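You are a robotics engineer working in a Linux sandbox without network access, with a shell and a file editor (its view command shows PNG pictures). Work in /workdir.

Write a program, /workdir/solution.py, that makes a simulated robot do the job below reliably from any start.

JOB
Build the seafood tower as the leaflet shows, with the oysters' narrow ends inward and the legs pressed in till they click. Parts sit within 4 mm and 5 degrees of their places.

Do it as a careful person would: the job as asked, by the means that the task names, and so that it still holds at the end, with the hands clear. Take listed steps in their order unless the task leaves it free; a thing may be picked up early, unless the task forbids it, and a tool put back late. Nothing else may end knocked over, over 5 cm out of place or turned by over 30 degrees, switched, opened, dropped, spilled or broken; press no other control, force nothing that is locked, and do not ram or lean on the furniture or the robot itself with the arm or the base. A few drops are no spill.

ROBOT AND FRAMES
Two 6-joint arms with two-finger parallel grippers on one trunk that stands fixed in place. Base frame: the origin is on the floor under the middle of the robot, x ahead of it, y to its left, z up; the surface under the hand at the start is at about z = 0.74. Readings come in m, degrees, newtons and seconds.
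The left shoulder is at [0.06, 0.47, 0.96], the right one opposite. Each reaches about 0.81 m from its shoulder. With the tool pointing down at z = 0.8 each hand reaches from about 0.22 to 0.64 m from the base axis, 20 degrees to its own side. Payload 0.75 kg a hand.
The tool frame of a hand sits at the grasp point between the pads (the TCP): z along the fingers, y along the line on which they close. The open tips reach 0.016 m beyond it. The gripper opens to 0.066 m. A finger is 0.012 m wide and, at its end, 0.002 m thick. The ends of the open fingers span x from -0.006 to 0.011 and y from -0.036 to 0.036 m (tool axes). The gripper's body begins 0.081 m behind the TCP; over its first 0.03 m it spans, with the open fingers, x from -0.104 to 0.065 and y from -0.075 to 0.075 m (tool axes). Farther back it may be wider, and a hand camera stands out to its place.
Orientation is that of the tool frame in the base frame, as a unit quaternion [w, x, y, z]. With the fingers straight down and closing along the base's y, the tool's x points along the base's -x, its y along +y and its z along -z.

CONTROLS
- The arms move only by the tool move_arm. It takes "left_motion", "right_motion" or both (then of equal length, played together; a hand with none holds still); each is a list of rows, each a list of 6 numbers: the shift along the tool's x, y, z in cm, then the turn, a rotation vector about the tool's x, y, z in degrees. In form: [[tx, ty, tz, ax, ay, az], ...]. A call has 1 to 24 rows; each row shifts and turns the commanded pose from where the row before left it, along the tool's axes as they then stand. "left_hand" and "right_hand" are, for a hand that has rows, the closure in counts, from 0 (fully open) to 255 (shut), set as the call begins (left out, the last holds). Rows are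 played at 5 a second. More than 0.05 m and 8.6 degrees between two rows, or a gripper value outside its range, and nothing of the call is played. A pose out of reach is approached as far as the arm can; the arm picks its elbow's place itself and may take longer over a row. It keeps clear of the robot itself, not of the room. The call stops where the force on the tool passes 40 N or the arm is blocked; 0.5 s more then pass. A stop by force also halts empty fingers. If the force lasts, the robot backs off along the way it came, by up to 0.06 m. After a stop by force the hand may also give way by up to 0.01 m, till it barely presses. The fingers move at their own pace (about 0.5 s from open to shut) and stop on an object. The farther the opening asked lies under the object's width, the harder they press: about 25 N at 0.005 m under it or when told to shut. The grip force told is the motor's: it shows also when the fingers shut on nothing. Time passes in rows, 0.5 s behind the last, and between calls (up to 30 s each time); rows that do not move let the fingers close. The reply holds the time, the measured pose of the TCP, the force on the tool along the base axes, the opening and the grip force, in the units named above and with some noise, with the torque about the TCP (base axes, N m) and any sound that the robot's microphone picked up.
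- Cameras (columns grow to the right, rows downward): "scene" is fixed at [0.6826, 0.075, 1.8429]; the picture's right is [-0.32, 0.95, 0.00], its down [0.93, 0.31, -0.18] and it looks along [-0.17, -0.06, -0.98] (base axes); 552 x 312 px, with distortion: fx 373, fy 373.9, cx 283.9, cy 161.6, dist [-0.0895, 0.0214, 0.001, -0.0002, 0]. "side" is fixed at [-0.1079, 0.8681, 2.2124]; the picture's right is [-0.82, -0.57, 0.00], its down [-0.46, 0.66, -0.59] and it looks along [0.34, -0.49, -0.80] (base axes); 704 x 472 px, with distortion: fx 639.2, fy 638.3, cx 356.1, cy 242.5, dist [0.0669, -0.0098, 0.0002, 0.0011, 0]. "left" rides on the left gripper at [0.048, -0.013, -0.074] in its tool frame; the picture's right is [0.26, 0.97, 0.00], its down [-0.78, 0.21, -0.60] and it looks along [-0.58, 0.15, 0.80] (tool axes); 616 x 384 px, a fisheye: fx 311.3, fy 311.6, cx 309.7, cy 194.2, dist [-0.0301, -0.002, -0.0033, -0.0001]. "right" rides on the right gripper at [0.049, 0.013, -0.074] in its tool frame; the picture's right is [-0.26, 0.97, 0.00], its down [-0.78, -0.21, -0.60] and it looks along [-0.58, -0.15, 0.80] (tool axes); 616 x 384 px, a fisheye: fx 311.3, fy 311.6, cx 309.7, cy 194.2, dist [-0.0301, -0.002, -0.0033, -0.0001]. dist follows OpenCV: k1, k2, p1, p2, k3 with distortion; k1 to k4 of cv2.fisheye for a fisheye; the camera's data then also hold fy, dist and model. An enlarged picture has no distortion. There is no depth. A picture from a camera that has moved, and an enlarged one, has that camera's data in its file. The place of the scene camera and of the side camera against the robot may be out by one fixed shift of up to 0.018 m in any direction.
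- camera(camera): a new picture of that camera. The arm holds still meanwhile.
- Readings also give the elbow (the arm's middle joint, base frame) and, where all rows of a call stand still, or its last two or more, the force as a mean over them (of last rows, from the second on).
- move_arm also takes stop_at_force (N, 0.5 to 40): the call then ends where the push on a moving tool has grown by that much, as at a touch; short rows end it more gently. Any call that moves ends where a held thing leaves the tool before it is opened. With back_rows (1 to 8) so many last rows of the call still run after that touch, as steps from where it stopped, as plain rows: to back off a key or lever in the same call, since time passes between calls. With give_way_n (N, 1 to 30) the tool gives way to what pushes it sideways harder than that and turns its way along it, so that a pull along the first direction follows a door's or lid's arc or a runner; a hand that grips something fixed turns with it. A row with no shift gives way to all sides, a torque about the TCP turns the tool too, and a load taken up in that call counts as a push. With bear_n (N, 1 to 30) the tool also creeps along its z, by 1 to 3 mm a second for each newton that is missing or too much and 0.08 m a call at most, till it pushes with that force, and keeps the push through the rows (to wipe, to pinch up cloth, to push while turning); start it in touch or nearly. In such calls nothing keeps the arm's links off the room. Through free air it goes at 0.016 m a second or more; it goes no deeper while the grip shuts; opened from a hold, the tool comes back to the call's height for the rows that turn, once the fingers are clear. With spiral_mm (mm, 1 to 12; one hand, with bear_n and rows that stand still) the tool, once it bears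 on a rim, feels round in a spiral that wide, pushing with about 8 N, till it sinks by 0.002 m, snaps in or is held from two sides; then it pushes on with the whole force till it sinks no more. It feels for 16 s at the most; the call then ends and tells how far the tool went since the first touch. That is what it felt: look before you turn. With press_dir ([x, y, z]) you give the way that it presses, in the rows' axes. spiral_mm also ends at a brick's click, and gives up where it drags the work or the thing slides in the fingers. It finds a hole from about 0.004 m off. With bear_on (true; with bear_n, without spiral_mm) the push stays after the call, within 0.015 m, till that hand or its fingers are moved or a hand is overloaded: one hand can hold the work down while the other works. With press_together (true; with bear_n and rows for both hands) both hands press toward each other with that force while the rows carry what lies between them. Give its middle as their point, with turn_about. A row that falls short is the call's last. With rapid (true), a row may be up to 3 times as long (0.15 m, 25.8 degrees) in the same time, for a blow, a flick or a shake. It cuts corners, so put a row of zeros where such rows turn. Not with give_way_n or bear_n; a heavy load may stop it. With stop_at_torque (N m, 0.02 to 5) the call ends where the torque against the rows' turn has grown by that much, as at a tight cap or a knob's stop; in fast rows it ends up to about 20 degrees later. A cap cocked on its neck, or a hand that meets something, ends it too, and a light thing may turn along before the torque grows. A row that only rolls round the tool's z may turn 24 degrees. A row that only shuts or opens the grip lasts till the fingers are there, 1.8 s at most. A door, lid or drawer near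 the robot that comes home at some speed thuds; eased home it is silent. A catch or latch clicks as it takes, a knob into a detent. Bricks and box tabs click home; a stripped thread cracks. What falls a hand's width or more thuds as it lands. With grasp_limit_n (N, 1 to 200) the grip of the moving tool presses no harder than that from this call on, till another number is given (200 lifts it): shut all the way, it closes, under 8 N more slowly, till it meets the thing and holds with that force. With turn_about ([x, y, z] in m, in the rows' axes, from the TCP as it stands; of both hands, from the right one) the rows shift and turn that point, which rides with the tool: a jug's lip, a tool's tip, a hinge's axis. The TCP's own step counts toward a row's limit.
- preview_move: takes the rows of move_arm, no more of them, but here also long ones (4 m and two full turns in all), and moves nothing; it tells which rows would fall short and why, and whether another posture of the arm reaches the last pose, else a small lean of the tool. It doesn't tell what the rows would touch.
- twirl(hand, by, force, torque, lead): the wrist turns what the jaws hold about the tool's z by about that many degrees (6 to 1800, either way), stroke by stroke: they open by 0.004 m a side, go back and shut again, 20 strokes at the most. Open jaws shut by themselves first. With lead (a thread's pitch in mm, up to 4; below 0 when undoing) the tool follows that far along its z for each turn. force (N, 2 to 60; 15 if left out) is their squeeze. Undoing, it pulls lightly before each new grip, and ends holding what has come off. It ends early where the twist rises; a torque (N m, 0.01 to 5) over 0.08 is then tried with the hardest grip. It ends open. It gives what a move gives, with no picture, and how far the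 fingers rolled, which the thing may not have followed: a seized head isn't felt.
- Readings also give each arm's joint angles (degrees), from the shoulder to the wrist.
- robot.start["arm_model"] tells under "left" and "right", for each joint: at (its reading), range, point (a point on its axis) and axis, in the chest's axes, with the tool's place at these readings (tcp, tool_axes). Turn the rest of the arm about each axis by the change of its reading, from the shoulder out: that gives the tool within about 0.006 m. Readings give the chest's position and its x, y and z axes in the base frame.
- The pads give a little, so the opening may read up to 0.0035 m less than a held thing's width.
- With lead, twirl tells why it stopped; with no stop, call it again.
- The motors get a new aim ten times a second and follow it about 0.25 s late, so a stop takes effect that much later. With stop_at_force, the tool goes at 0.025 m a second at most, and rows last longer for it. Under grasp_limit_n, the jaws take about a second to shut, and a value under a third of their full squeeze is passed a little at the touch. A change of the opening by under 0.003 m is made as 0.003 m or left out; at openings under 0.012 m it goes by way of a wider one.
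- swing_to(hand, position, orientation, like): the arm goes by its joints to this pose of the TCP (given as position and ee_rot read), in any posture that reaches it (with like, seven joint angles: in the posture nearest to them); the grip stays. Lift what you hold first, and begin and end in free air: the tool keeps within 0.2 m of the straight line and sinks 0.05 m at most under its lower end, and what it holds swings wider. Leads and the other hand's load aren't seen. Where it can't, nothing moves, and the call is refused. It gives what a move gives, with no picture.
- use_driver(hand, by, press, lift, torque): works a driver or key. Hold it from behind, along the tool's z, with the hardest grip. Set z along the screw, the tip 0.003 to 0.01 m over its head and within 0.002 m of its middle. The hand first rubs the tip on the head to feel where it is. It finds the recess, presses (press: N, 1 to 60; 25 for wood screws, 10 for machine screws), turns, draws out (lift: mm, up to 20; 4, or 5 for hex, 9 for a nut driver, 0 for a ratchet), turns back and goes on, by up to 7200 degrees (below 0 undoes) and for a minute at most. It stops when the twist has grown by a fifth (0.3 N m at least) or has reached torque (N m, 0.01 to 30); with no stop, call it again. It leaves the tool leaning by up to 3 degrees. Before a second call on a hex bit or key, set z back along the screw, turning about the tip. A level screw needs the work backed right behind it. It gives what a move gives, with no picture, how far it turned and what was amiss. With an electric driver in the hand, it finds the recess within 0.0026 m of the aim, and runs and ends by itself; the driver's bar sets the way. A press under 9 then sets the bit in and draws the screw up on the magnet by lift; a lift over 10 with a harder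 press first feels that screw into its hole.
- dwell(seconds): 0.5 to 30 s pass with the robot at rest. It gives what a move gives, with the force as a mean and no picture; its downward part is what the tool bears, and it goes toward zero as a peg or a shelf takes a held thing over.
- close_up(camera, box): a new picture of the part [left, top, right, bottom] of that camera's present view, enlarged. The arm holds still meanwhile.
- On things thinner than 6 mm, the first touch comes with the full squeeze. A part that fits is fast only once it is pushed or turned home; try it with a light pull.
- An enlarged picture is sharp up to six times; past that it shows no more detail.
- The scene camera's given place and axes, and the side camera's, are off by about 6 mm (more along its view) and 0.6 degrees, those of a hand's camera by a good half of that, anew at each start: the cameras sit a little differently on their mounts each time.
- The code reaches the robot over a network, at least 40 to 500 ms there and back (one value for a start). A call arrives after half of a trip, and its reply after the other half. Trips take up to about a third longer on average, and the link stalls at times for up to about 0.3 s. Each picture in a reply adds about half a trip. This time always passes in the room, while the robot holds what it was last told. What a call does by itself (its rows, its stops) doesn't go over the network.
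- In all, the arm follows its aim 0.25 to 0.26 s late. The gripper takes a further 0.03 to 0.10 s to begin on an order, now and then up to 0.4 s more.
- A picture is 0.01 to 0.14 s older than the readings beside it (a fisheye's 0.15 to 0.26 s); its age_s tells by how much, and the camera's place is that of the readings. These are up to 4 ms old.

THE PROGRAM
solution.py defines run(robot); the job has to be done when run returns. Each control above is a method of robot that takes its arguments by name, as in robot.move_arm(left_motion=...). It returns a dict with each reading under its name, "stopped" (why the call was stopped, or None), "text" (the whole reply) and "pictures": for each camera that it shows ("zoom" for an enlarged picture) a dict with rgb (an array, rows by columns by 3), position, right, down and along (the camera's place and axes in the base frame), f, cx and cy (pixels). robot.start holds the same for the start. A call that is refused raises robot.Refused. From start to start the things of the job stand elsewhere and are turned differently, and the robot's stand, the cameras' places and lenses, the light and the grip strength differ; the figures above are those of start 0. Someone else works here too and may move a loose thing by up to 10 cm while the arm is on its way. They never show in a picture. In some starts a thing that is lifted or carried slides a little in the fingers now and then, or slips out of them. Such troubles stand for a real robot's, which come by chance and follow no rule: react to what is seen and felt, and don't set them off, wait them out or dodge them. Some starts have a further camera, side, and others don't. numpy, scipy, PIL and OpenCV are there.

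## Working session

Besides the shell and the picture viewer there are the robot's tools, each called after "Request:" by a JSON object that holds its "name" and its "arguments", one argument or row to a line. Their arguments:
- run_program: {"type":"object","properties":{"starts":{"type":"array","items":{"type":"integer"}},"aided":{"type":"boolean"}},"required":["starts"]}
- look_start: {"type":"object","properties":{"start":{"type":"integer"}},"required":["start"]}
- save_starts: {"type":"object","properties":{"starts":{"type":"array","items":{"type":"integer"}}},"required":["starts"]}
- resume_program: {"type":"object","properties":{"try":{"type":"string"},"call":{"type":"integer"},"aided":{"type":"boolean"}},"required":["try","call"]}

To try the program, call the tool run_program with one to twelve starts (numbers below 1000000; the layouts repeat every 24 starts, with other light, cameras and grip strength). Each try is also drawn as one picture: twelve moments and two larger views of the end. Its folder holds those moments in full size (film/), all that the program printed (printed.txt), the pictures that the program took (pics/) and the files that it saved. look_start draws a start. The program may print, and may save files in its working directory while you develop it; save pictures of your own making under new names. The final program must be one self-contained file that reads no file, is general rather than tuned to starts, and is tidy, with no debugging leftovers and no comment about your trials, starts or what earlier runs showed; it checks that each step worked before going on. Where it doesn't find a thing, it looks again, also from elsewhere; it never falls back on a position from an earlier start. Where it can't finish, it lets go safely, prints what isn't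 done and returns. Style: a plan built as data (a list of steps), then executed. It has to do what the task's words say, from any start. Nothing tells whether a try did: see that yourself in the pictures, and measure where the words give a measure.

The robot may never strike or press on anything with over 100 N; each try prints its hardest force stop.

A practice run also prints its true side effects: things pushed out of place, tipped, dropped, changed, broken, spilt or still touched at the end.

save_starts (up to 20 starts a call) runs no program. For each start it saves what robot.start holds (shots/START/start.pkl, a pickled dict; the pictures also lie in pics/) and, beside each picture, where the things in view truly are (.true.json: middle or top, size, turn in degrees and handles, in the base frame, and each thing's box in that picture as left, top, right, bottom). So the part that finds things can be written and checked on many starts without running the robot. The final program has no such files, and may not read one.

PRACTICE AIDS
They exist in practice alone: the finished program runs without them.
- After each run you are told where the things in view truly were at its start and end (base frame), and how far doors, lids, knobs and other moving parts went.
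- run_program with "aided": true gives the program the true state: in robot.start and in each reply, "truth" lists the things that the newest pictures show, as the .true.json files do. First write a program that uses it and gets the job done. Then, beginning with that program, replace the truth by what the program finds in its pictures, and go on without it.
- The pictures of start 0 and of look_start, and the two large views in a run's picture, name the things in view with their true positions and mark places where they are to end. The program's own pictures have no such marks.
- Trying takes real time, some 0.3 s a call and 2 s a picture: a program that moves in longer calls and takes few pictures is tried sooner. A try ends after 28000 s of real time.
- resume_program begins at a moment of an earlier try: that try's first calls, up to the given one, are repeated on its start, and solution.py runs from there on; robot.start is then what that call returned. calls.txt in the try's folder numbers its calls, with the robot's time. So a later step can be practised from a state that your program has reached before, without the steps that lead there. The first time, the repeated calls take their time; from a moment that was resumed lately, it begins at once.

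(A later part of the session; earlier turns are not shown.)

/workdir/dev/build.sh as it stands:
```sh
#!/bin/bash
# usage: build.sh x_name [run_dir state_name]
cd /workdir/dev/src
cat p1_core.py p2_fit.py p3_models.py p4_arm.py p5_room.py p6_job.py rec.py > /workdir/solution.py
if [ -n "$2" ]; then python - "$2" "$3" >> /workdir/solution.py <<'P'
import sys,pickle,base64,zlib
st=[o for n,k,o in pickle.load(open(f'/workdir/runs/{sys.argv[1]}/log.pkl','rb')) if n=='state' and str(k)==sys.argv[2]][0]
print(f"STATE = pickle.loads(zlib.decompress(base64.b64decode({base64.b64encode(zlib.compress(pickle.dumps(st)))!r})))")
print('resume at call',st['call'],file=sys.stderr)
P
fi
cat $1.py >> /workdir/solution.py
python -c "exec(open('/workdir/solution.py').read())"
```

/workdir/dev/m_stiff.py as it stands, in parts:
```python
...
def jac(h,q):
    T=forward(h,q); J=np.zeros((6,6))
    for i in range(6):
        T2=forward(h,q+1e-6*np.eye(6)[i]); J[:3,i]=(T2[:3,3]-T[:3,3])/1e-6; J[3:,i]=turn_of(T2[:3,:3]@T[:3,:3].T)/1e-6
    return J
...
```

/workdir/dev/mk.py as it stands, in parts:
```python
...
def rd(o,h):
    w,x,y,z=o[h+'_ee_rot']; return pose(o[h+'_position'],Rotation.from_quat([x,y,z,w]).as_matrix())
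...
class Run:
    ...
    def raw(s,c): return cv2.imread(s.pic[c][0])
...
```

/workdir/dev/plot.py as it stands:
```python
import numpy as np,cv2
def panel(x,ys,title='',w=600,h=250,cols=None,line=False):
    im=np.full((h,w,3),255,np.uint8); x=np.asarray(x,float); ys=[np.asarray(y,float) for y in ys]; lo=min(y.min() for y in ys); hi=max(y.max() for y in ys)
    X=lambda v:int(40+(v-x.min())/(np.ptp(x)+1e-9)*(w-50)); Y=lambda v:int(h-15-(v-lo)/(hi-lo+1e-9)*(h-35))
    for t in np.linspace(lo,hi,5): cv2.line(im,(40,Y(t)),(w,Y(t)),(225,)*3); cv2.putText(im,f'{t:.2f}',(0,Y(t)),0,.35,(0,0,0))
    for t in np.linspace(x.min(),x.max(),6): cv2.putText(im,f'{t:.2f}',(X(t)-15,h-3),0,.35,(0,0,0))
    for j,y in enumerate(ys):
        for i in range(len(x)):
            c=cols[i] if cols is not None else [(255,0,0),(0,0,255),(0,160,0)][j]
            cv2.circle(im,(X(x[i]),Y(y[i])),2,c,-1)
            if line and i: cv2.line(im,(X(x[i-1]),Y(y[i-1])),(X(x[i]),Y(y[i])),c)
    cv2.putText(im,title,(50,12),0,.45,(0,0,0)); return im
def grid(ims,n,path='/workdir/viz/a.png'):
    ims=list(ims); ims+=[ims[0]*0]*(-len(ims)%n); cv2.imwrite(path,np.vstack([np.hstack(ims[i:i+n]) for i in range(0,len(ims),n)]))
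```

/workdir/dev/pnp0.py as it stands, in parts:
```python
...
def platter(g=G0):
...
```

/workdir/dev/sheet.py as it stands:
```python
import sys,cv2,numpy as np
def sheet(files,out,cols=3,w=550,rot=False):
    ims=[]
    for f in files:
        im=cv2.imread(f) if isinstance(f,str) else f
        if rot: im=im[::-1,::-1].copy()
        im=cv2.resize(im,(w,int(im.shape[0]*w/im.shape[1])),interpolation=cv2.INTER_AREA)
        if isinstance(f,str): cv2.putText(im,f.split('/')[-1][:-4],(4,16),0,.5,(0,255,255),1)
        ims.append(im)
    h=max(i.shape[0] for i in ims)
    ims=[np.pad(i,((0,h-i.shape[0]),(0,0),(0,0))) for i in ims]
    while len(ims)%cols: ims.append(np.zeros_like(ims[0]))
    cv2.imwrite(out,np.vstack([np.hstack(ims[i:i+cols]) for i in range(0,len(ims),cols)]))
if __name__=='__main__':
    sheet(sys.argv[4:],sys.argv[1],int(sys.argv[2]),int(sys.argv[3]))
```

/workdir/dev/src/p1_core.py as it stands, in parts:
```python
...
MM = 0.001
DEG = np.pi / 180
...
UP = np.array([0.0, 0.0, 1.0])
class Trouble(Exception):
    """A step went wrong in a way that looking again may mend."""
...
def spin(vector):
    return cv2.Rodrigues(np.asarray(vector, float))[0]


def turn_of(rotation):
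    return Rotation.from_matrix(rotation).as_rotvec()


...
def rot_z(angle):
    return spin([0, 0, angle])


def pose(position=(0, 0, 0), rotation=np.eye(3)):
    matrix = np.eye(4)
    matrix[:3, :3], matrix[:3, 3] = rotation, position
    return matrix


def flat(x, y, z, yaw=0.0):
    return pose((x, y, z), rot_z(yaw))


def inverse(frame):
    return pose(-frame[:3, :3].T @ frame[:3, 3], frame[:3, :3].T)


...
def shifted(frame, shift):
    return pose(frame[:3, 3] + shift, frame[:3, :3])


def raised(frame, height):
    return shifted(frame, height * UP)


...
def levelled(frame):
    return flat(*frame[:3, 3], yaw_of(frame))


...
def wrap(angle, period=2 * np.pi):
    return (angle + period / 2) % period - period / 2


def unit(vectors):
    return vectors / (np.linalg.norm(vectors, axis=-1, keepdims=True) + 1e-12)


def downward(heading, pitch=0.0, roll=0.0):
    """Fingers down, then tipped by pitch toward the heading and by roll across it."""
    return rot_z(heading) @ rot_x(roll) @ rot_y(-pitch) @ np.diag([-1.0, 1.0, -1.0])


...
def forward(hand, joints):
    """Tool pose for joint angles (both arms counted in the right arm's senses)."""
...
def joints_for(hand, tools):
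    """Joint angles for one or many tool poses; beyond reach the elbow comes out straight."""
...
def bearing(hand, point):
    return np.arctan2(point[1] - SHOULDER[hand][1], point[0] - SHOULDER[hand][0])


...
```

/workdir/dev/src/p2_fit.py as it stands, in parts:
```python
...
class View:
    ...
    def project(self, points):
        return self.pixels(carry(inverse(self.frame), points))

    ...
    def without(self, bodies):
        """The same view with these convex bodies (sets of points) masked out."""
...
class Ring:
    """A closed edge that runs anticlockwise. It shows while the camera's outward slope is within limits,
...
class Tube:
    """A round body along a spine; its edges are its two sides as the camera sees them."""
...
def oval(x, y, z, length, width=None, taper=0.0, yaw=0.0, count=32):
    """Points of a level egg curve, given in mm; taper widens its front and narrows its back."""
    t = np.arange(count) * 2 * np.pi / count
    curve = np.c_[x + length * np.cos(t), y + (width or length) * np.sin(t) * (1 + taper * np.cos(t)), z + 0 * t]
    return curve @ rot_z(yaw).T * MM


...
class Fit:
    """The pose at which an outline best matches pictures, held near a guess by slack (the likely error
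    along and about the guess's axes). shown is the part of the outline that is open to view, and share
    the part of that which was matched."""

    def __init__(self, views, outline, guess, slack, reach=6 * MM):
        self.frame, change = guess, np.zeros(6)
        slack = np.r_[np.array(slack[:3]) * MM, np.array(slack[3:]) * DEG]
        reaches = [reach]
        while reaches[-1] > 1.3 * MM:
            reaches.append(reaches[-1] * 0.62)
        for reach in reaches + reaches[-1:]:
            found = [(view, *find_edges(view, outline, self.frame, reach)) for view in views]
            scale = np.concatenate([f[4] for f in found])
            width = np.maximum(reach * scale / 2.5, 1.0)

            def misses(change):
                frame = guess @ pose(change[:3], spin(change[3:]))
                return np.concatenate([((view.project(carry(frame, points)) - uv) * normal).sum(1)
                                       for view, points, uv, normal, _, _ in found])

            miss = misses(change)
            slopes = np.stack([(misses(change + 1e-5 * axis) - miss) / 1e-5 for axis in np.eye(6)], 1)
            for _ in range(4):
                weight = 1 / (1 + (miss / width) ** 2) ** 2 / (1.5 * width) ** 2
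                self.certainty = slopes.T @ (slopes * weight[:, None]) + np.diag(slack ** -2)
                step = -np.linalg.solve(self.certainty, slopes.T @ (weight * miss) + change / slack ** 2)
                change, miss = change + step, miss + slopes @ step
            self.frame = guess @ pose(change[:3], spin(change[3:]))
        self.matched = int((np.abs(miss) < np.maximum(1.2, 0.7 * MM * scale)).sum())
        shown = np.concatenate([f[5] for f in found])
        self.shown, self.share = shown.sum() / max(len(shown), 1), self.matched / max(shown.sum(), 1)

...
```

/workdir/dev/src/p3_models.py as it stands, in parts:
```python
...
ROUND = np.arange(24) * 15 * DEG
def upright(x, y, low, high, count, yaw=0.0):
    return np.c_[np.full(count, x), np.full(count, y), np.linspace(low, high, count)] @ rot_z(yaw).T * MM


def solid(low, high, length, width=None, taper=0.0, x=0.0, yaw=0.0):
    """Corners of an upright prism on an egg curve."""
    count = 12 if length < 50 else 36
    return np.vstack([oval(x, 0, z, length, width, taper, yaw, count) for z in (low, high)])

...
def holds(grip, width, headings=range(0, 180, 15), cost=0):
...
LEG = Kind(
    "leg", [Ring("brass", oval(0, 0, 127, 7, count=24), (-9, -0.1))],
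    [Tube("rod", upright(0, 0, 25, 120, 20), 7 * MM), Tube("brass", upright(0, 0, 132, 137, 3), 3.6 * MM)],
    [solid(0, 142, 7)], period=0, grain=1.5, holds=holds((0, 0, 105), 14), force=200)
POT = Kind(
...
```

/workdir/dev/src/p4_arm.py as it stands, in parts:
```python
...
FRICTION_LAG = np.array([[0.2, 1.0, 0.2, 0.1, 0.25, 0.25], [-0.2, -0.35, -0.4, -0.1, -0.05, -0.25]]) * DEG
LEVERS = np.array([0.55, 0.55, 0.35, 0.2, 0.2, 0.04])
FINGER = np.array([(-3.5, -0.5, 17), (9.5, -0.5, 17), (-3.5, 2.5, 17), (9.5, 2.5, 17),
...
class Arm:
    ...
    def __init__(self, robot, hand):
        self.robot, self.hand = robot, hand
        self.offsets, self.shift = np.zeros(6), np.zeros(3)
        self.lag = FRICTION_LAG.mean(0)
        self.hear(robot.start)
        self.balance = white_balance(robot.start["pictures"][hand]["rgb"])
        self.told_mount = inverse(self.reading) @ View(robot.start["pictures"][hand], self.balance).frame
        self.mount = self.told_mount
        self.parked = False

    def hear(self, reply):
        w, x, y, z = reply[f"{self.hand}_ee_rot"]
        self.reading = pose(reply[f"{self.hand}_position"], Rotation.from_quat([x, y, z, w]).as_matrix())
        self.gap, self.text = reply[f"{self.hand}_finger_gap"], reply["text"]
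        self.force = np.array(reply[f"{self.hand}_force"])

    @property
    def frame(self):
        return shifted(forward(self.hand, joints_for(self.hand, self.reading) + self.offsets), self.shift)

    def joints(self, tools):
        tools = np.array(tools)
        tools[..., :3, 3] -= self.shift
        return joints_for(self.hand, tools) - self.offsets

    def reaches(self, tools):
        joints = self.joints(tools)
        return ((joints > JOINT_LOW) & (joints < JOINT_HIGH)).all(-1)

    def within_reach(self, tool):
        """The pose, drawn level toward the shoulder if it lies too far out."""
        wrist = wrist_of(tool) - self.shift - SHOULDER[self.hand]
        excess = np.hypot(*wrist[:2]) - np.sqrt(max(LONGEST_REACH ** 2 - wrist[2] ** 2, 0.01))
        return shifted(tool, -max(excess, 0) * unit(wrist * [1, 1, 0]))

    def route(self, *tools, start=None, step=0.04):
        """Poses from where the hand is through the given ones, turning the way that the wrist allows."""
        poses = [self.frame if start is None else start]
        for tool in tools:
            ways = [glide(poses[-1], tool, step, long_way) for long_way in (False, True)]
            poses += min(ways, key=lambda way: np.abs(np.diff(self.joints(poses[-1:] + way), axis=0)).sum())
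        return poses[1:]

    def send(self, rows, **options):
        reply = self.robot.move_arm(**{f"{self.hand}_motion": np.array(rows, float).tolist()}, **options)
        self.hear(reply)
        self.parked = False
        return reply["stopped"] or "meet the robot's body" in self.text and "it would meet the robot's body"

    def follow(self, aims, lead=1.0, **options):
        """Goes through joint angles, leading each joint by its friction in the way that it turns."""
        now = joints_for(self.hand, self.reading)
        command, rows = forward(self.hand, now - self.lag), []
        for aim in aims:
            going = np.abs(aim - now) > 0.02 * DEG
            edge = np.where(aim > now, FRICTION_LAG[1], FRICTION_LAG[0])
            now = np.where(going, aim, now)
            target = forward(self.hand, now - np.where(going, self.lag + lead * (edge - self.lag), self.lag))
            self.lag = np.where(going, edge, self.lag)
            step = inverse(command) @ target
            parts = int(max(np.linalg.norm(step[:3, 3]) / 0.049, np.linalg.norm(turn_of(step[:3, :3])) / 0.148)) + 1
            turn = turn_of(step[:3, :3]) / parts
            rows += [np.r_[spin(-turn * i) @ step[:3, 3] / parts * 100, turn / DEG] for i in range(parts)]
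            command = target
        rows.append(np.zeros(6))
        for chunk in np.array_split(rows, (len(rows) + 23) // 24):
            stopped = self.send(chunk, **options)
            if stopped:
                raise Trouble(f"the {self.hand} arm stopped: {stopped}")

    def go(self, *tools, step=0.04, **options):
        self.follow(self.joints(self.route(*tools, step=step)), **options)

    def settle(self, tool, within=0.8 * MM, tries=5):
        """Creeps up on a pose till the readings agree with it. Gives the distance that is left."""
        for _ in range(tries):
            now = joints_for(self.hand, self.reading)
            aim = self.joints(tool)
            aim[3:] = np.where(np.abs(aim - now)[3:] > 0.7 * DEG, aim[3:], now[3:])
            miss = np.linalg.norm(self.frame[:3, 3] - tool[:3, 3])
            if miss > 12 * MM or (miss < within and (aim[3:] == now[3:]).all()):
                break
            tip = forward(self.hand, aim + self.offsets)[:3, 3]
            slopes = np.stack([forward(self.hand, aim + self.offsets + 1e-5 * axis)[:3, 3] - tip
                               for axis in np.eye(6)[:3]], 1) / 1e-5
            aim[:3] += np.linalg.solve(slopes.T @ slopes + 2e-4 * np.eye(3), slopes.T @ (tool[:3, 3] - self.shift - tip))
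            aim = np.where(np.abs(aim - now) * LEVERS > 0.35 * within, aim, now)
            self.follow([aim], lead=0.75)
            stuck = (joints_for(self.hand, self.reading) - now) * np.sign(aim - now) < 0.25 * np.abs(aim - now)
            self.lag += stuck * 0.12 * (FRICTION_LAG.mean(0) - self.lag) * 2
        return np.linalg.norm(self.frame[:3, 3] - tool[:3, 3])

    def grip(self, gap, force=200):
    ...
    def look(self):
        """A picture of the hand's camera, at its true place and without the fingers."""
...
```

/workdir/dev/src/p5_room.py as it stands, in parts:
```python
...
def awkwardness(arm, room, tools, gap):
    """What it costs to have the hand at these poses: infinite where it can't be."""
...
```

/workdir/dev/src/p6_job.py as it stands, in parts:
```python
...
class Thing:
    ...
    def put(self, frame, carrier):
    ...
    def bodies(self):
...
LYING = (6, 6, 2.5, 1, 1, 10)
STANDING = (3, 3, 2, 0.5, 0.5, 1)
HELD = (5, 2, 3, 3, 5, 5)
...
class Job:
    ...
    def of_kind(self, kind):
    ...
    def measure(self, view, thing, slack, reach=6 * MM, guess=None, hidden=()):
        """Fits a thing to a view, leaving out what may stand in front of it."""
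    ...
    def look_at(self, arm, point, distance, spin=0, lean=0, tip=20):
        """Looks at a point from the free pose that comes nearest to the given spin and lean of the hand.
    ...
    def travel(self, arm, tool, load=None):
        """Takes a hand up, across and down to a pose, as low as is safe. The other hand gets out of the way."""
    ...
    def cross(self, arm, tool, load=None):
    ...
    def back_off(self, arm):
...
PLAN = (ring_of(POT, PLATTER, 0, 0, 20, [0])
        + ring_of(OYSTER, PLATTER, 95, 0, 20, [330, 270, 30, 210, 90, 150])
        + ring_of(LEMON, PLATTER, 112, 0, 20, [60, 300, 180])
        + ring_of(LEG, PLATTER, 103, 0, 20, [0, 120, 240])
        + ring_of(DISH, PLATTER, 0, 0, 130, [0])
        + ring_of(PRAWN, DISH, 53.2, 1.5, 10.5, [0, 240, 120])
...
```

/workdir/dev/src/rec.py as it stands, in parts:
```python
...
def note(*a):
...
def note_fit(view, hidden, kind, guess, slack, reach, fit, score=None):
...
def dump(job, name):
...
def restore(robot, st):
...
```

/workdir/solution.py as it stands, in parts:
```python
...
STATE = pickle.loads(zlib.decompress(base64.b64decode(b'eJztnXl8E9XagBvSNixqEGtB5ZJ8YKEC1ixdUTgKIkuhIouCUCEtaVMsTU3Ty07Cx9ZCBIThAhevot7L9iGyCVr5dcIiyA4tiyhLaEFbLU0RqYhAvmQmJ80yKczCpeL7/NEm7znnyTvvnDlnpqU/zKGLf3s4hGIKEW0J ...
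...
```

```bash
cd /workdir/dev; cat > src/x_leg4.py <<'E'

COMPLIANCE = np.array([0.25, 0.25, 0.25, 0.5, 0.5, 0.5]) * DEG
def slopes(hand, q):
    tip = forward(hand, q)[:3, 3]
    return np.stack([forward(hand, q + 1e-5 * axis)[:3, 3] - tip for axis in np.eye(6)], 1) / 1e-5
def nudge(arm, q0, q1):
    step = inverse(forward(arm.hand, q0)) @ forward(arm.hand, q1)
    return arm.send([np.r_[step[:3, 3] * 100, turn_of(step[:3, :3]) / DEG], np.zeros(6)])
def main(robot):
    job = restore(robot, STATE); right, left = job.arms
    for a in job.arms: a.hear(robot.dwell(seconds=0.5))
    leg = [t for t in job.things if t.carrier is right][0]; arm = right
    socket = job.platter.frame @ flat(0, 0, 0, 120 * DEG) @ flat(.103, 0, .04)
    job.measure(arm.look(), job.platter, STANDING)
    tool = shifted(arm.frame, socket[:3, 3] - leg.frame[:3, 3])
    def say(tag): note(tag, (leg.frame - socket)[:3, 3] / MM, turn_of(arm.frame[:3, :3] @ tool[:3, :3].T) / DEG, arm.force)
    arm.go(raised(tool, .003)); note('miss', arm.settle(raised(tool, .003)) / MM); say('start')
    robot.close_up(camera='right', box=[240, 0, 360, 75])
    for i in range(10):
        z = arm.frame[2, 3] - tool[2, 3]
        arm.follow([arm.joints(raised(tool, z - .004))]); say('down')
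        if arm.frame[2, 3] - tool[2, 3] > z - .001 and i: break
    robot.close_up(camera='right', box=[240, 0, 360, 75])
    cmd = joints_for(arm.hand, arm.reading) - arm.lag; cmd0 = cmd; total = 0
    for i in range(14):
        now = joints_for(arm.hand, arm.reading); z = arm.frame[2, 3] - tool[2, 3]
        new = cmd + 0.8 * (arm.joints(raised(tool, z)) - now) + COMPLIANCE * (slopes(arm.hand, now + arm.offsets).T @ [0, 0, -3.0]); total += 3
        s = nudge(arm, cmd, new); cmd = new; say(f'press {total}')
        if s or 'click' in arm.text or arm.force[2] > 33: break
    robot.close_up(camera='right', box=[240, 0, 360, 75])
    now = joints_for(arm.hand, arm.reading); arm.lag = now - cmd; note('lag', arm.lag / DEG)
    nudge(arm, cmd, (cmd + now - FRICTION_LAG[0]) / 2); say('half'); nudge(arm, (cmd + now - FRICTION_LAG[0]) / 2, now - FRICTION_LAG[0]); say('off'); arm.lag = FRICTION_LAG[0].copy()
    arm.grip(.03); say('open'); robot.close_up(camera='right', box=[240, 0, 360, 75]); arm.look()
E
./build.sh x_leg4 014_start9 over1
```

```text
resume at call 162
```

Request:
{"name": "resume_program", "arguments": {
  "try": "014_start9",
  "call": 162,
  "aided": true
}}

```text
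start 9: the program ran to its end; ended at 357 s after 30 calls; force stops 1, the hardest at 40 N; side effects: none; picture: runs/016_start9/film.png
truly, at the start (base frame, m): large ice platter middle [0.398, -0.05, 0.76], turned -90.0 degrees; oyster middle [0.276, 0.323, 0.755], turned 17.0 degrees; oyster middle [0.293, 0.242, 0.755], turned 5.0 degrees; oyster middle [0.311, 0.16, 0.755], turned 15.0 degrees; oyster middle [0.366, 0.342, 0.755], turned 8.0 degrees; oyster middle [0.383, 0.261, 0.755], turned 20.0 degrees; oyster middle [0.401, 0.18, 0.755], turned 9.0 degrees; lemon half middle [0.295, -0.274, 0.755], turned -94.0 degrees; lemon half middle [0.291, -0.34, 0.755], turned -94.0 degrees; lemon half middle [0.287, -0.405, 0.755], turned -94.0 degrees; sauce pot middle [0.282, -0.471, 0.761], turned -94.0 degrees; small ice dish middle [0.46, -0.353, 0.777], turned -94.0 degrees; prawn middle [0.443, 0.361, 0.753], turned 18.0 degrees; mussel middle [0.509, 0.372, 0.753], turned 6.0 degrees; prawn middle [0.461, 0.279, 0.753], turned 7.0 degrees; mussel middle [0.614, 0.318, 0.749], turned -23.0 degrees
truly, at the end (base frame, m): large ice platter middle [0.399, -0.046, 0.76], turned -91.0 degrees; oyster middle [0.276, 0.323, 0.755], turned 17.0 degrees; oyster middle [0.293, 0.242, 0.755], turned 5.0 degrees; oyster middle [0.311, 0.16, 0.755], turned 15.0 degrees; oyster middle [0.366, 0.342, 0.755], turned 8.0 degrees; oyster middle [0.383, 0.261, 0.755], turned 20.0 degrees; oyster middle [0.401, 0.18, 0.755], turned 9.0 degrees; lemon half middle [0.295, -0.274, 0.755], turned -94.0 degrees; lemon half middle [0.291, -0.34, 0.755], turned -94.0 degrees; lemon half middle [0.287, -0.405, 0.755], turned -94.0 degrees; sauce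 pot middle [0.282, -0.471, 0.761], turned -94.0 degrees; small ice dish middle [0.46, -0.353, 0.777], turned -94.0 degrees; prawn middle [0.443, 0.361, 0.753], turned 18.0 degrees; mussel middle [0.509, 0.372, 0.754], turned 6.0 degrees; prawn middle [0.461, 0.279, 0.753], turned 7.0 degrees; mussel middle [0.614, 0.318, 0.749], turned -23.0 degrees
```

```bash
cd /workdir; cut -c1-240 runs/016_start9/notes.txt; cd dev; python - <<'E'
from mk import *
r=Run('016_start9'); ims=[cv2.resize(r.raw(c),(400,250)) for c in r.pic]
print(list(r.pic)); cv2.imwrite('/workdir/viz/a.png',np.vstack([np.hstack(ims[:3]),np.hstack(ims[3:6])]))
E
```

```text
165   fit platter 0.86 132 [-0.08  0.59  0.47] [-0.1   0.17  0.01]
168 miss 0.70
168 start [0.48 0.9  2.43] [ 0.25 -0.24 -0.26] [ 0.6  0.7 -2. ]
169   >> 4.30 times; it has an f, cx and cy of its own
170 down [-0.36  2.04  0.67] [ 0.33 -0.15  0.34] [0.1 1.5 0.1]
171 down [ 0.18  1.9  -0.55] [ 0.42 -0.14 -0.14] [-1.5  1.2  4.5]
172 down [ 0.37  1.96 -0.52] [ 0.45 -0.06  0.1 ] [-1.6 -1.1  6.8]
173   >> 4.30 times; it has an f, cx and cy of its own
174 press 3 [ 1.02  0.56 -0.44] [ 0.07 -0.15  0.25] [-2.1 -2.5  9.4]
175 press 6 [ 0.93 -0.21 -0.64] [-0.09 -0.11  0.24] [-0.1 -0.1 12.7]
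176 press 9 [ 0.83 -0.87 -1.35] [-0.17 -0.14  0.07] [-0.5  0.3 16.1]
177 press 12 [ 0.93 -1.18 -1.86] [-0.3  -0.05 -0.19] [-0.2  0.9 17.8]
178 press 15 [ -2.24  -3.88 -10.02] [-0.81  0.63 -0.43] [ 0.2 -0.6 17.9]
179 press 18 [ -2.03  -4.23 -14.8 ] [-0.78  0.77 -0.43] [ 1.3  0.1 19.7]
180 press 21 [ -0.48  -3.32 -21.23] [-0.57  0.32 -0.2 ] [ 0.4  1.  20.2]
181 press 24 [ -0.5   -3.83 -22.83] [-0.68  0.23 -0.07] [ 0.9  0.  21.2]
182 press 27 [ -1.71  -5.29 -31.71] [-1.09  0.37  0.08] [ 0.3  0.1 20.4]
183 press 30 [ -4.4   -9.74 -43.34] [-1.84  0.83  0.24] [-0.6 -2.2 18.7]
184 press 33 [ -4.19  -8.53 -44.65] [-1.56  0.89  0.02] [-5.5 -9.7 30.3]
185 press 36 [ -1.87  -4.12 -45.  ] [-0.47  0.46 -0.1 ] [ -6.  -12.3  32.7]
186   >> stops so far: 1, the hardest at 40 N | stopped in row 2 (right hand): the force on the tool passed its limit at 40 N (the readings are from after the stop); the commanded pose is now the measured one
186 press 39 [ -1.18  -2.09 -45.23] [-0.11  0.19 -0.38] [-0.5  0.1  2.5]
187   >> 4.30 times; it has an f, cx and cy of its own
187 lag [-0.39 -3.56 -1.52 -0.45  1.45  0.55]
188   >> stops so far: 1, the hardest at 40 N
188 half [  2.05  -0.75 -32.03] [ 0.41 -0.18 -0.38] [ 0.   0.6 -2.5]
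189   >> stops so far: 1, the hardest at 40 N
189 off [ 9.33  6.97 -3.23] [ 2.67 -1.8  -0.41] [-0.6  0.2 -4.2]
190   >> stops so far: 1, the hardest at 40 N
190 open [10.02  7.38 -1.13] [ 2.68 -1.8  -0.4 ] [-1.2 -0.6 -2.6]
191   >> 4.30 times; it has an f, cx and cy of its own
192 END real 40.93 cpu 0.25
[165, 169, 173, 187, 191, 192]
```

View /workdir/viz/a.png

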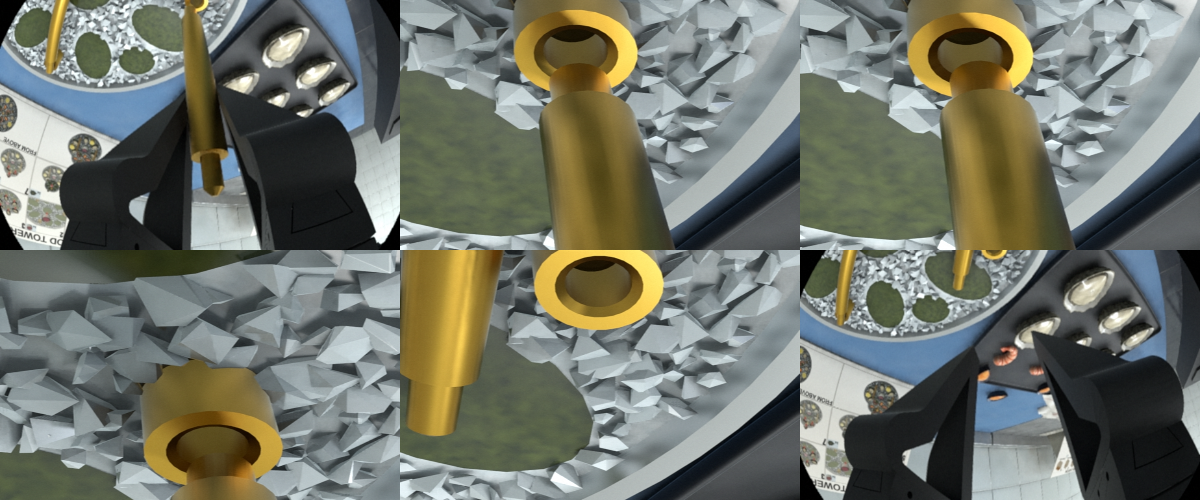

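```bash
cd /workdir/dev; cat > m_band.py <<'E'
from m_stiff import *
from plot import *
def steps(name,h):
    r=Run(name); out=[]; prev=None
    for c,(n,k,o) in r.calls.items():
        if h+'_force' not in o: continue
        T=rd(o,h); q=joints_for(h,T); tau=-jac(h,q).T@np.r_[o[h+'_force'],o[h+'_moment']]
        if n=='move_arm' and h+'_motion' in k and prev is not None and not o['stopped'] and 'out of reach' not in o['text']:
            C=forward(h,prev[0]+np.array([.25,.25,.25,.5,.5,.5])*DEG*prev[1]+np.array([0,-.3,.1,0,-.1,0])*DEG); C0=C
            for row in k[h+'_motion']: C=C@pose(np.array(row[:3])/100,spin(np.array(row[3:])*DEG))
            out.append(np.r_[(joints_for(h,C)-joints_for(h,C0))/DEG,(q-prev[0])/DEG,prev[1],tau,q/DEG,len(k[h+'_motion']),c])
        prev=(q,tau)
    return np.array(out)
if __name__=='__main__':
  ims=[]
  D=steps('012_start9','left'); pickle.dump(D,open('/tmp/D.pkl','wb'))
  for j in range(6):
    dc,dq,t0,t1=D[:,j],D[:,6+j],D[:,12+j],D[:,18+j]; s=np.abs(dc)<3
    ims.append(panel(dq[s],[t1[s]],f'j{j+1} torque after vs dq',400,200))
    ims.append(panel((t1-t0)[s],[(dc-dq)[s]],f'j{j+1} dc-dq vs dtau',400,200))
    m=np.abs(dq)>.3; ims.append(panel(D[m,25] if j<3 else D[m,28],[t1[m]],f'j{j+1} torque after vs q2',400,200,cols=[(255,0,0) if d>0 else (0,0,255) for d in dq[m]]))
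  grid(ims,3)
E
OMP_NUM_THREADS=1 python m_band.py
```

```text
(no output)
```

View /workdir/viz/a.png

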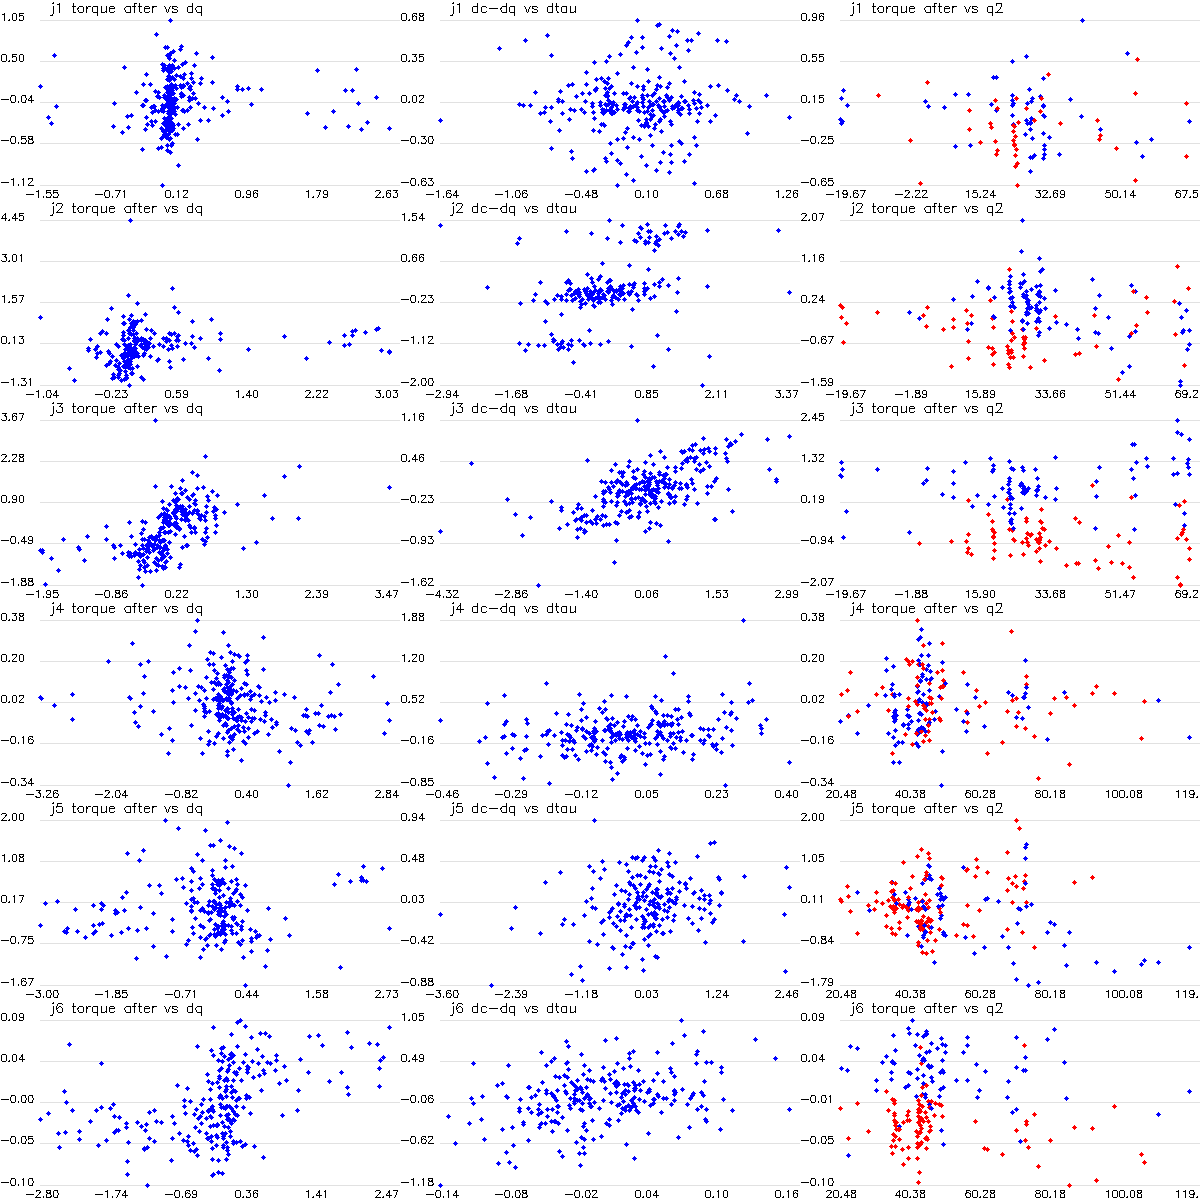

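```bash
cd /workdir/dev; cat t_plan.py; python - <<'E'
import re
def sub(f,a,b,n=1):
    s=open('src/'+f).read(); assert s.count(a)>=1,(f,a); open('src/'+f,'w').write(s.replace(a,b) if n==0 else s.replace(a,b,n))
# fit: pivot
sub('p2_fit.py','''    along and about the guess's axes). shown is the part of the outline that is open to view, and share
    the part of that which was matched."""

    def __init__(self, views, outline, guess, slack, reach=6 * MM):
        self.frame, change = guess, np.zeros(6)
''','''    along and about the guess's axes, at the pivot). shown is the part of the outline that is open to view,
    and share the part of that which was matched."""

    def __init__(self, views, outline, guess, slack, reach=6 * MM, pivot=np.zeros(3)):
        def moved(change):
            turn = spin(change[3:])
            return guess @ pose(change[:3] + pivot - turn @ pivot, turn)

        self.frame, change = guess, np.zeros(6)
''')
sub('p2_fit.py','frame = guess @ pose(change[:3], spin(change[3:]))\n                return','frame = moved(change)\n                return')
sub('p2_fit.py','self.frame = guess @ pose(change[:3], spin(change[3:]))','self.frame = moved(change)')
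sub('p2_fit.py','self.certainty = slopes.T','certainty = slopes.T'); sub('p2_fit.py','solve(self.certainty','solve(certainty')
# arm
sub('p4_arm.py','''LEVERS =''','''GIVE_PER_TORQUE = np.array([0.25, 0.25, 0.25, 0.5, 0.5, 0.5]) * DEG
LEVERS =''')
s=open('src/p4_arm.py').read()
a=s.index('    def send(self'); b=s.index('    def go(self')
s=s[:a]+'''    @property
    def angles(self):
        return joints_for(self.hand, self.reading)

    def slopes(self, angles):
        """How the grasp point moves with each joint."""
        tips = [forward(self.hand, angles + self.offsets + 1e-5 * axis)[:3, 3] for axis in np.eye(7, 6)]
        return (np.array(tips[:6]) - tips[6]).T / 1e-5

    def send(self, rows, **options):
        reply = self.robot.move_arm(**{f"{self.hand}_motion": np.array(rows, float).tolist()}, **options)
        self.hear(reply)
        self.parked = False
        if reply["stopped"] or "meet the robot's body" in self.text:
            self.lag, self.command = np.zeros(6), self.angles
            raise Trouble(f"the {self.hand} arm stopped: {reply['stopped'] or 'it would meet the robot'}")

    def order(self, commands, **options):
        """Takes the arm's command through these joint angles."""
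        rows = []
        for command in commands:
            step = inverse(forward(self.hand, self.command)) @ forward(self.hand, command)
            parts = int(max(np.linalg.norm(step[:3, 3]) / 0.049, np.linalg.norm(turn_of(step[:3, :3])) / 0.148)) + 1
            turn = turn_of(step[:3, :3]) / parts
            rows += [np.r_[spin(-turn * i) @ step[:3, 3] / parts * 100, turn / DEG] for i in range(parts)]
            self.command = command
        rows.append(np.zeros(6))
        for chunk in np.array_split(rows, (len(rows) + 23) // 24):
            self.send(chunk, **options)

    def follow(self, aims, lead=1.0, **options):
        """Goes through joint angles, leading each joint by its friction in the way that it turns."""
        now, commands = self.angles, []
        self.command = now - self.lag
        for aim in aims:
            going = np.abs(aim - now) > 0.02 * DEG
            edge = np.where(aim > now, FRICTION_LAG[1], FRICTION_LAG[0])
            now = np.where(going, aim, now)
            commands.append(now - np.where(going, self.lag + lead * (edge - self.lag), self.lag))
            self.lag = np.where(going, edge, self.lag)
        self.order(commands, **options)
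        self.command = self.angles - self.lag

    def press(self, tool, force):
        """Aims at a pose and bears straight down by force, bending each soft joint by its share."""
        aim = self.joints(tool)
        self.order([aim - self.lag + GIVE_PER_TORQUE * (self.slopes(aim).T @ (-force * UP))])

'''+s[b:]
s=s.replace('''            slopes = np.stack([forward(self.hand, aim + self.offsets + 1e-5 * axis)[:3, 3] - tip
                               for axis in np.eye(6)[:3]], 1) / 1e-5
''','''            slopes = self.slopes(aim)[:, :3]
''').replace('            now = joints_for(self.hand, self.reading)\n            aim = self.joints(tool)\n','            now, aim = self.angles, self.joints(tool)\n').replace('(joints_for(self.hand, self.reading) - now)','(self.angles - now)').replace('joints_for(self.hand, self.reading) + self.offsets','self.angles + self.offsets')
s=s.replace("        self.balance = white","        self.command = self.angles - self.lag\n        self.balance = white")
open('src/p4_arm.py','w').write(s)
# models
sub('p3_models.py','''    "leg", [Ring("brass", oval(0, 0, 127, 7, count=24), (-9, -0.1))],
    [Tube("rod", upright(0, 0, 25, 120, 20), 7 * MM), Tube("brass", upright(0, 0, 132, 137, 3), 3.6 * MM)],
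    [solid(0, 142, 7)], period=0, grain=1.5, holds=holds((0, 0, 105), 14), force=200)''','''    "leg", [Ring("brass", oval(0, 0, 127, 7, count=24), (-9, 0.03))],
    [Tube("rod", upright(0, 0, 25, 120, 20), 7 * MM), Tube("brass", upright(0, 0, 132, 137, 3), 3.6 * MM)],
    [solid(0, 142, 7)], period=0, grain=1.5, holds=holds((0, 0, 72), 14), force=200)
LEG_FOOT = [Ring("rod", oval(0, 0, 1.2, 4.9, count=24), (0.05, 9)), Ring("rod", oval(0, 0, 20, 7, count=24), (0.02, 9)),
            Tube("rod", upright(0, 0, 1.5, 5, 3), 4.9 * MM), Tube("rod", upright(0, 0, 21, 70, 20), 7 * MM)]
SOCKET = [Ring("brass", oval(0, 0, 20, 9.8), (-9, 0.05)), Tube("brass", upright(0, 0, 8, 19, 6), 9.8 * MM)]''')
E
cat > src/x_leg5.py <<'E'

def zoom(robot, arm, v, point, half):
    u = v.project(point); h = half * v.focal[0] / np.linalg.norm(v.frame[:3, 3] - point)
    robot.close_up(camera=arm.hand, box=[int(max(u[0] - h, 0)), int(max(u[1] - h, 0)), int(min(u[0] + h, 615)), int(min(max(u[1] + h, 2 * h), 383))])
def main(robot):
    job = restore(robot, STATE); right, left = job.arms; arm = right
    for a in job.arms: a.hear(robot.dwell(seconds=0.5))
    for k, yaw, pitch, hp, hs in ((0, 0, 35, 0, 0), (1, 120, 20, 0, 0), (2, 240, 0, 0, 0)):
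        leg = min([t for t in job.of_kind(LEG) if not t.step], key=lambda t: t.frame[0, 3])
        seat = job.platter.frame @ flat(0, 0, 0, yaw * DEG) @ flat(.103, 0, .02)
        v = job.look_at(right, leg.frame[:3, 3] + .127 * UP, .14, 0)
        fit = Fit([v], LEG.face, flat(*leg.frame[:2, 3], .744), (8, 8, 1, .01, .01, .01), 14 * MM)
        note_fit(v, [], LEG, leg.frame, LYING, 6 * MM, fit); leg.put(levelled(fit.frame), None)
        room = job.room(leg)
        def best(frame):
            tools = np.array([pose(frame[:3, 3] + .072 * UP, downward(h, pitch * DEG)) for h in ROUND]); tools[:, :3, 3] -= 3 * MM * tools[:, :3, 0]
            c = awkwardness(arm, room, tools, .03) + 3 * np.abs(wrap(ROUND - bearing('right', frame[:3, 3]))); note('cost', c.min(), ROUND[c.argmin()] / DEG); return tools[c.argmin()], ROUND[c.argmin()]
        tool, h0 = best(leg.frame)
        right.grip(.034); job.travel(right, arm.within_reach(shifted(tool, -.03 * tool[:3, 2])))
        right.go(tool); note('miss', right.settle(tool) / MM); right.grip(0, 200); note('gap', right.gap / MM, (right.frame - tool)[:3, 3] / MM)
        leg.put(leg.frame, right); right.go(raised(tool, .012), raised(tool, .028), step=.012)
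        def feel(v):
            fit = Fit([v], LEG_FOOT, leg.frame, (1.5, 1.5, 1.5, 4, 4, .01), 8 * MM, inverse(leg.local)[:3, 3]); note_fit(v, [], LEG, leg.frame, HELD, 8 * MM, fit); return fit
        feel(arm.look())
        _, h1 = best(seat); seat = pose(seat[:3, 3], rot_z(h1 - h0) @ leg.frame[:3, :3]); seat = levelled(seat)
        tool = raised(seat, .02) @ inverse(leg.local)
        job.cross(right, shifted(tool, .015 * UP + .022 * tool[:3, 1] + .02 * unit(tool[:3, 0] * [1, 1, 0])), leg); v = arm.look()
        leg.put(feel(v).frame, arm); zoom(robot, arm, v, leg.frame[:3, 3], .035)
        job.measure(v.without(leg.bodies()), job.platter, STANDING)
        fit = Fit([v.without(leg.bodies())], SOCKET, seat, (3, 3, 1, .01, .01, .01), 5 * MM); note_fit(v, [], LEG, seat, STANDING, 5 * MM, fit); seat = levelled(fit.frame)
        tool = raised(seat, .02) @ inverse(leg.local)
        def say(tag): note(tag, (leg.frame - seat)[:3, 3] / MM, turn_of(arm.frame[:3, :3] @ tool[:3, :3].T) / DEG, arm.force)
        height = lambda: arm.frame[2, 3] - tool[2, 3]
        arm.go(raised(tool, .01), raised(tool, .003)); note('miss', arm.settle(raised(tool, .003)) / MM); say('start'); dump(job, f'over{k}')
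        zoom(robot, arm, arm.look(), seat[:3, 3] + .02 * UP, .02)
        for i in range(4):
            arm.follow([arm.joints(raised(tool, height() - .004))]); say('down')
            if height() < -.004: break
        else:
            zoom(robot, arm, arm.look(), seat[:3, 3] + .02 * UP, .02); return
        force = 0
        for i in range(22):
            before = height(); arm.press(raised(tool, before - .003), force); say(f'press {force}')
            if 'click' in arm.text or force >= 27: break
            if height() > before - .0012: force += 3
        zoom(robot, arm, arm.look(), seat[:3, 3] + .02 * UP, .02)
        arm.press(raised(tool, height()), 0); say('off')
        right.grip(.034); say('open'); leg.put(seat, job.platter); leg.step = PLAN[10 + k]; job.back_off(arm); arm.look()
    dump(job, 'legs')
E
./build.sh x_leg5 012_start9 ready
```

```text
from mk import *
from truths import things
import time,sys
class R: pass
KN={'oyster':OYSTER,'lemon half':LEMON,'sauce pot':POT,'prawn':PRAWN,'mussel':MUSSEL,'small ice dish':DISH}
def setup(s):
    r=R(); r.start=pickle.load(open(f'/workdir/shots/{s}/start.pkl','rb')); job=Job(r,PLAN); job.surveyed=True
    T=things(s); p=[t for t in T if 'platter' in t['name']][0]
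    job.platter=Thing(PLATTER,flat(*p['centre'][:2],TABLE,wrap((p['yaw']+90)*DEG,120*DEG))); job.things=[job.platter]
    for t in T:
        if t['name'] in KN:
            k=KN[t['name']]; F=flat(*t['centre'][:2],t['foot_top_z'][0],t['yaw']*DEG)
            if k is DISH:
                F=F@flat(0,0,0,90*DEG)@flat(-.0105,0,0)
                for dx in (-.075,0,.075): job.things.append(Thing(LEG,F@flat(0.006+dx,-.143,0)))
            job.things.append(Thing(k,F))
    cx,cy=p['centre'][:2]; a=cells_of(np.array([[cx-.175,cy-.185],[cx+.23,cy+.185]])); job.bare[a[0,1]:a[1,1],a[0,0]:a[1,0]]=True
    return job
if __name__=='__main__':
  for s in map(int,sys.argv[1:]):
    job=setup(s); c=job.platter.frame[:2,3]; line=f'{s} dL {np.linalg.norm(c-[.06,.47]):.2f} dR {np.linalg.norm(c-[.06,-.47]):.2f}'; t0=time.time(); last=None
    for step in PLAN:
        free=[t for t in job.of_kind(step.kind) if t.step is None]
        if not free: job.things.append(Thing(step.kind,flat(c[0]+.05,c[1]+.3,.744)))
        th=job.choose(step); base=job.of_kind(step.base)[0]; line+=' |'+step.kind.name[:2] if step.kind is not last else ' ,'; last=step.kind
        for hop in range(5):
            room=job.room(th); goals=[base.frame@step.place@flat(0,0,0,t) for t in th.kind.turns]
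            try: arm,g,w,stops,on=plan_hop(job.arms,room,th.kind,th.frame,goals,job.rests(room,th))
            except Trouble: line+=' XXX'; th.put(goals[0],base); th.step=step; break
            cs=on+awkwardness(arm,room,stops@g,min(OPENING,w+RELEASE_PLAY)); i=cs.argmin()
            line+=' '+'*'*bool(w>.03 and th.kind is MUSSEL); pit=np.degrees(np.arcsin(g[2,0])); rol=np.degrees(np.arcsin(g[2,1]))
            line+=f'{arm.hand[0]}{abs(pit):.0f}'+(f'/{abs(rol):.0f}' if abs(rol)>1 else '')+('!' if cs[i]-on[i]>=25 else '')
            th.put(stops[i],job.floor_under(stops[i]))
            if i<len(goals): th.step=step; break
    print(line,round(time.time()-t0),flush=True)resume at call 61
```

Request:
{"name": "resume_program", "arguments": {
  "try": "012_start9",
  "call": 61,
  "aided": true
}}

```text
start 9: the program ran to its end; ended at 200 s after 45 calls; force stops 1, the hardest at 41 N; side effects: st base is still touched; st leg0 is still touched; picture: runs/017_start9/film.png
truly, at the start (base frame, m): large ice platter middle [0.398, -0.05, 0.76], turned -90.0 degrees; oyster middle [0.276, 0.323, 0.755], turned 17.0 degrees; oyster middle [0.293, 0.242, 0.755], turned 5.0 degrees; oyster middle [0.311, 0.16, 0.755], turned 15.0 degrees; oyster middle [0.366, 0.342, 0.755], turned 8.0 degrees; oyster middle [0.383, 0.261, 0.755], turned 20.0 degrees; oyster middle [0.401, 0.18, 0.755], turned 9.0 degrees; lemon half middle [0.295, -0.274, 0.755], turned -94.0 degrees; lemon half middle [0.291, -0.34, 0.755], turned -94.0 degrees; lemon half middle [0.287, -0.405, 0.755], turned -94.0 degrees; sauce pot middle [0.282, -0.471, 0.761], turned -94.0 degrees; small ice dish middle [0.46, -0.353, 0.777], turned -94.0 degrees; prawn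 middle [0.443, 0.361, 0.753], turned 18.0 degrees; mussel middle [0.509, 0.372, 0.753], turned 6.0 degrees; prawn middle [0.461, 0.279, 0.753], turned 7.0 degrees; mussel middle [0.614, 0.318, 0.749], turned -23.0 degrees
truly, at the end (base frame, m): large ice platter middle [0.398, -0.05, 0.76], turned -90.0 degrees; oyster middle [0.276, 0.323, 0.755], turned 17.0 degrees; oyster middle [0.293, 0.242, 0.755], turned 5.0 degrees; oyster middle [0.311, 0.16, 0.755], turned 15.0 degrees; oyster middle [0.366, 0.342, 0.755], turned 8.0 degrees; oyster middle [0.383, 0.261, 0.755], turned 20.0 degrees; oyster middle [0.401, 0.18, 0.755], turned 9.0 degrees; lemon half middle [0.295, -0.274, 0.755], turned -94.0 degrees; lemon half middle [0.291, -0.34, 0.755], turned -94.0 degrees; lemon half middle [0.287, -0.405, 0.755], turned -94.0 degrees; sauce pot middle [0.282, -0.471, 0.761], turned -94.0 degrees; small ice dish middle [0.46, -0.353, 0.777], turned -94.0 degrees; prawn middle [0.443, 0.361, 0.753], turned 18.0 degrees; mussel middle [0.509, 0.372, 0.754], turned 6.0 degrees; prawn middle [0.461, 0.279, 0.753], turned 7.0 degrees; mussel middle [0.614, 0.318, 0.749], turned -23.0 degrees
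(robot)
         ~~~~^^^^^^^
  File "solution.py", line 1355, in main
    before = height(); arm.press(raised(tool, before - .003), force); say(f'press {force}')
                       ~~~~~~~~~^^^^^^^^^^^^^^^^^^^^^^^^^^^^^^^^^^^^
  File "solution.py", line 664, in press
    self.order([aim - self.lag + GIVE_PER_TORQUE * (self.slopes(aim).T @ (-force * UP))])
    ~~~~~~~~~~^^^^^^^^^^^^^^^^^^^^^^^^^^^^^^^^^^^^^^^^^^^^^^^^^^^^^^^^^^^^^^^^^^^^^^^^^^^
  File "solution.py", line 646, in order
    self.send(chunk, **options)
    ~~~~~~~~~^^^^^^^^^^^^^^^^^^
  File "solution.py", line 633, in send
    raise Trouble(f"the {self.hand} arm stopped: {reply['stopped'] or 'it would meet the robot'}")
<run_path>.Trouble: the right arm stopped: stopped in row 2 (right hand): the force on the tool passed its limit at 41 N (the readings are from after the stop); the commanded pose is now the measured one
```

```bash
cd /workdir; cut -c1-200 runs/017_start9/notes.txt | grep -v 'times; it'; cd dev; python - <<'E'
from mk import *
r=Run('017_start9'); ims=[cv2.resize(r.raw(c),(400,250)) for c in r.pic]
print(list(r.pic)); ims+=[ims[0]*0]*3; cv2.imwrite('/workdir/viz/a.png',np.vstack([np.hstack(ims[:3]),np.hstack(ims[3:6])]))
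E
```

```text
65   fit leg 1.00 24 [-2.65  6.16  2.21] [-0. -0. -0.]
65 cost 2.90 300.00
70 miss 0.14
71 gap 13.30 [0.15 0.22 0.14]
73   fit leg 1.00 59 [-0.19 -1.06 -0.16] [-1.39 -0.5   0.  ]
73 cost 0.12 45.00
76   fit leg 0.83 49 [-0.45 -1.05 -0.2 ] [-1.15 -0.13  0.  ]
77   fit platter 0.90 103 [0.33 0.05 1.04] [0.07 0.04 0.2 ]
77   fit leg 1.00 19 [ 0.6  -1.29  0.12] [ 0. -0. -0.]
83 miss 1.65
83 start [-1.87  0.62 23.27] [-0.11  0.32 -0.07] [-1.7 -1.1 -1.6]
83 STATE over0
86 down [ 1.16  1.39 24.41] [ 0.37 -0.27 -0.01] [1.3 1.  0.2]
87 down [-0.7  -2.56 18.97] [-0.18  0.16 -0.14] [-0.4  0.8  2.1]
88 down [ 0.63  0.41 13.91] [ 0.05 -0.21  0.38] [-3.8 -4.1 -0.4]
89 press 0 [ 0.28  0.13 10.98] [-0.2  -0.19  0.34] [-3.4 -4.2  0.8]
90 press 0 [0.9  0.66 9.6 ] [-0.06 -0.26  0.34] [-3.6 -2.8 -0.4]
91 press 0 [0.7 0.6 7.5] [-0.1  -0.16  0.35] [-3.4 -3.5  0.7]
92 press 0 [1.81 1.65 6.92] [ 0.06 -0.37  0.49] [-1.  -2.9  1.1]
93 press 3 [2.   1.46 5.81] [ 0.14 -0.29  0.15] [-1.3 -1.7  2.9]
94 press 6 [2.35 1.6  5.4 ] [ 0.09 -0.43  0.11] [-2.7 -4.8  9.1]
95 press 9 [2.3  1.76 5.31] [ 0.14 -0.29  0.15] [-2.3 -4.  11.9]
96 press 12 [2.12 2.1  5.  ] [ 0.17 -0.24  0.01] [-3.3 -3.3 16.2]
97 press 15 [2.   2.5  4.81] [ 0.34 -0.29 -0.08] [-1.2 -3.5 18.9]
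98 press 18 [1.66 2.72 4.13] [ 0.46 -0.13  0.08] [ 0.3 -1.5 19.9]
99   >> heard: snap
99 press 21 [-0.26 -0.7  -4.04] [-0.43  0.29 -0.11] [ 0.4 -0.9 19.1]
100 press 21 [ -0.29  -0.67 -12.52] [-0.32  0.44  0.01] [ 2.5  1.3 16.8]
101 press 21 [ -0.13  -0.67 -22.22] [-0.35  0.54 -0.1 ] [ 2.   1.2 18. ]
102 press 21 [ -0.34  -0.82 -32.72] [-0.41  0.62 -0.12] [ 1.8  0.9 17.9]
103 press 21 [  0.14  -0.44 -34.22] [-0.33  0.42 -0.16] [-7.3 -6.8 27.1]
104 press 21 [  0.37  -0.3  -34.22] [-0.28  0.32 -0.17] [-8.4 -9.5 29.9]
105 press 24 [  1.05   0.31 -34.39] [-0.05  0.1   0.13] [-8.9 -9.6 35.9]
106   >> stops so far: 1, the hardest at 41 N | stopped in row 2 (right hand): the force on the tool passed its limit at 41 N (the readings are from after the stop); the commanded pose is now the meas
106 END real 65.27 cpu 0.53
[65, 73, 76, 77, 84, 85]
```

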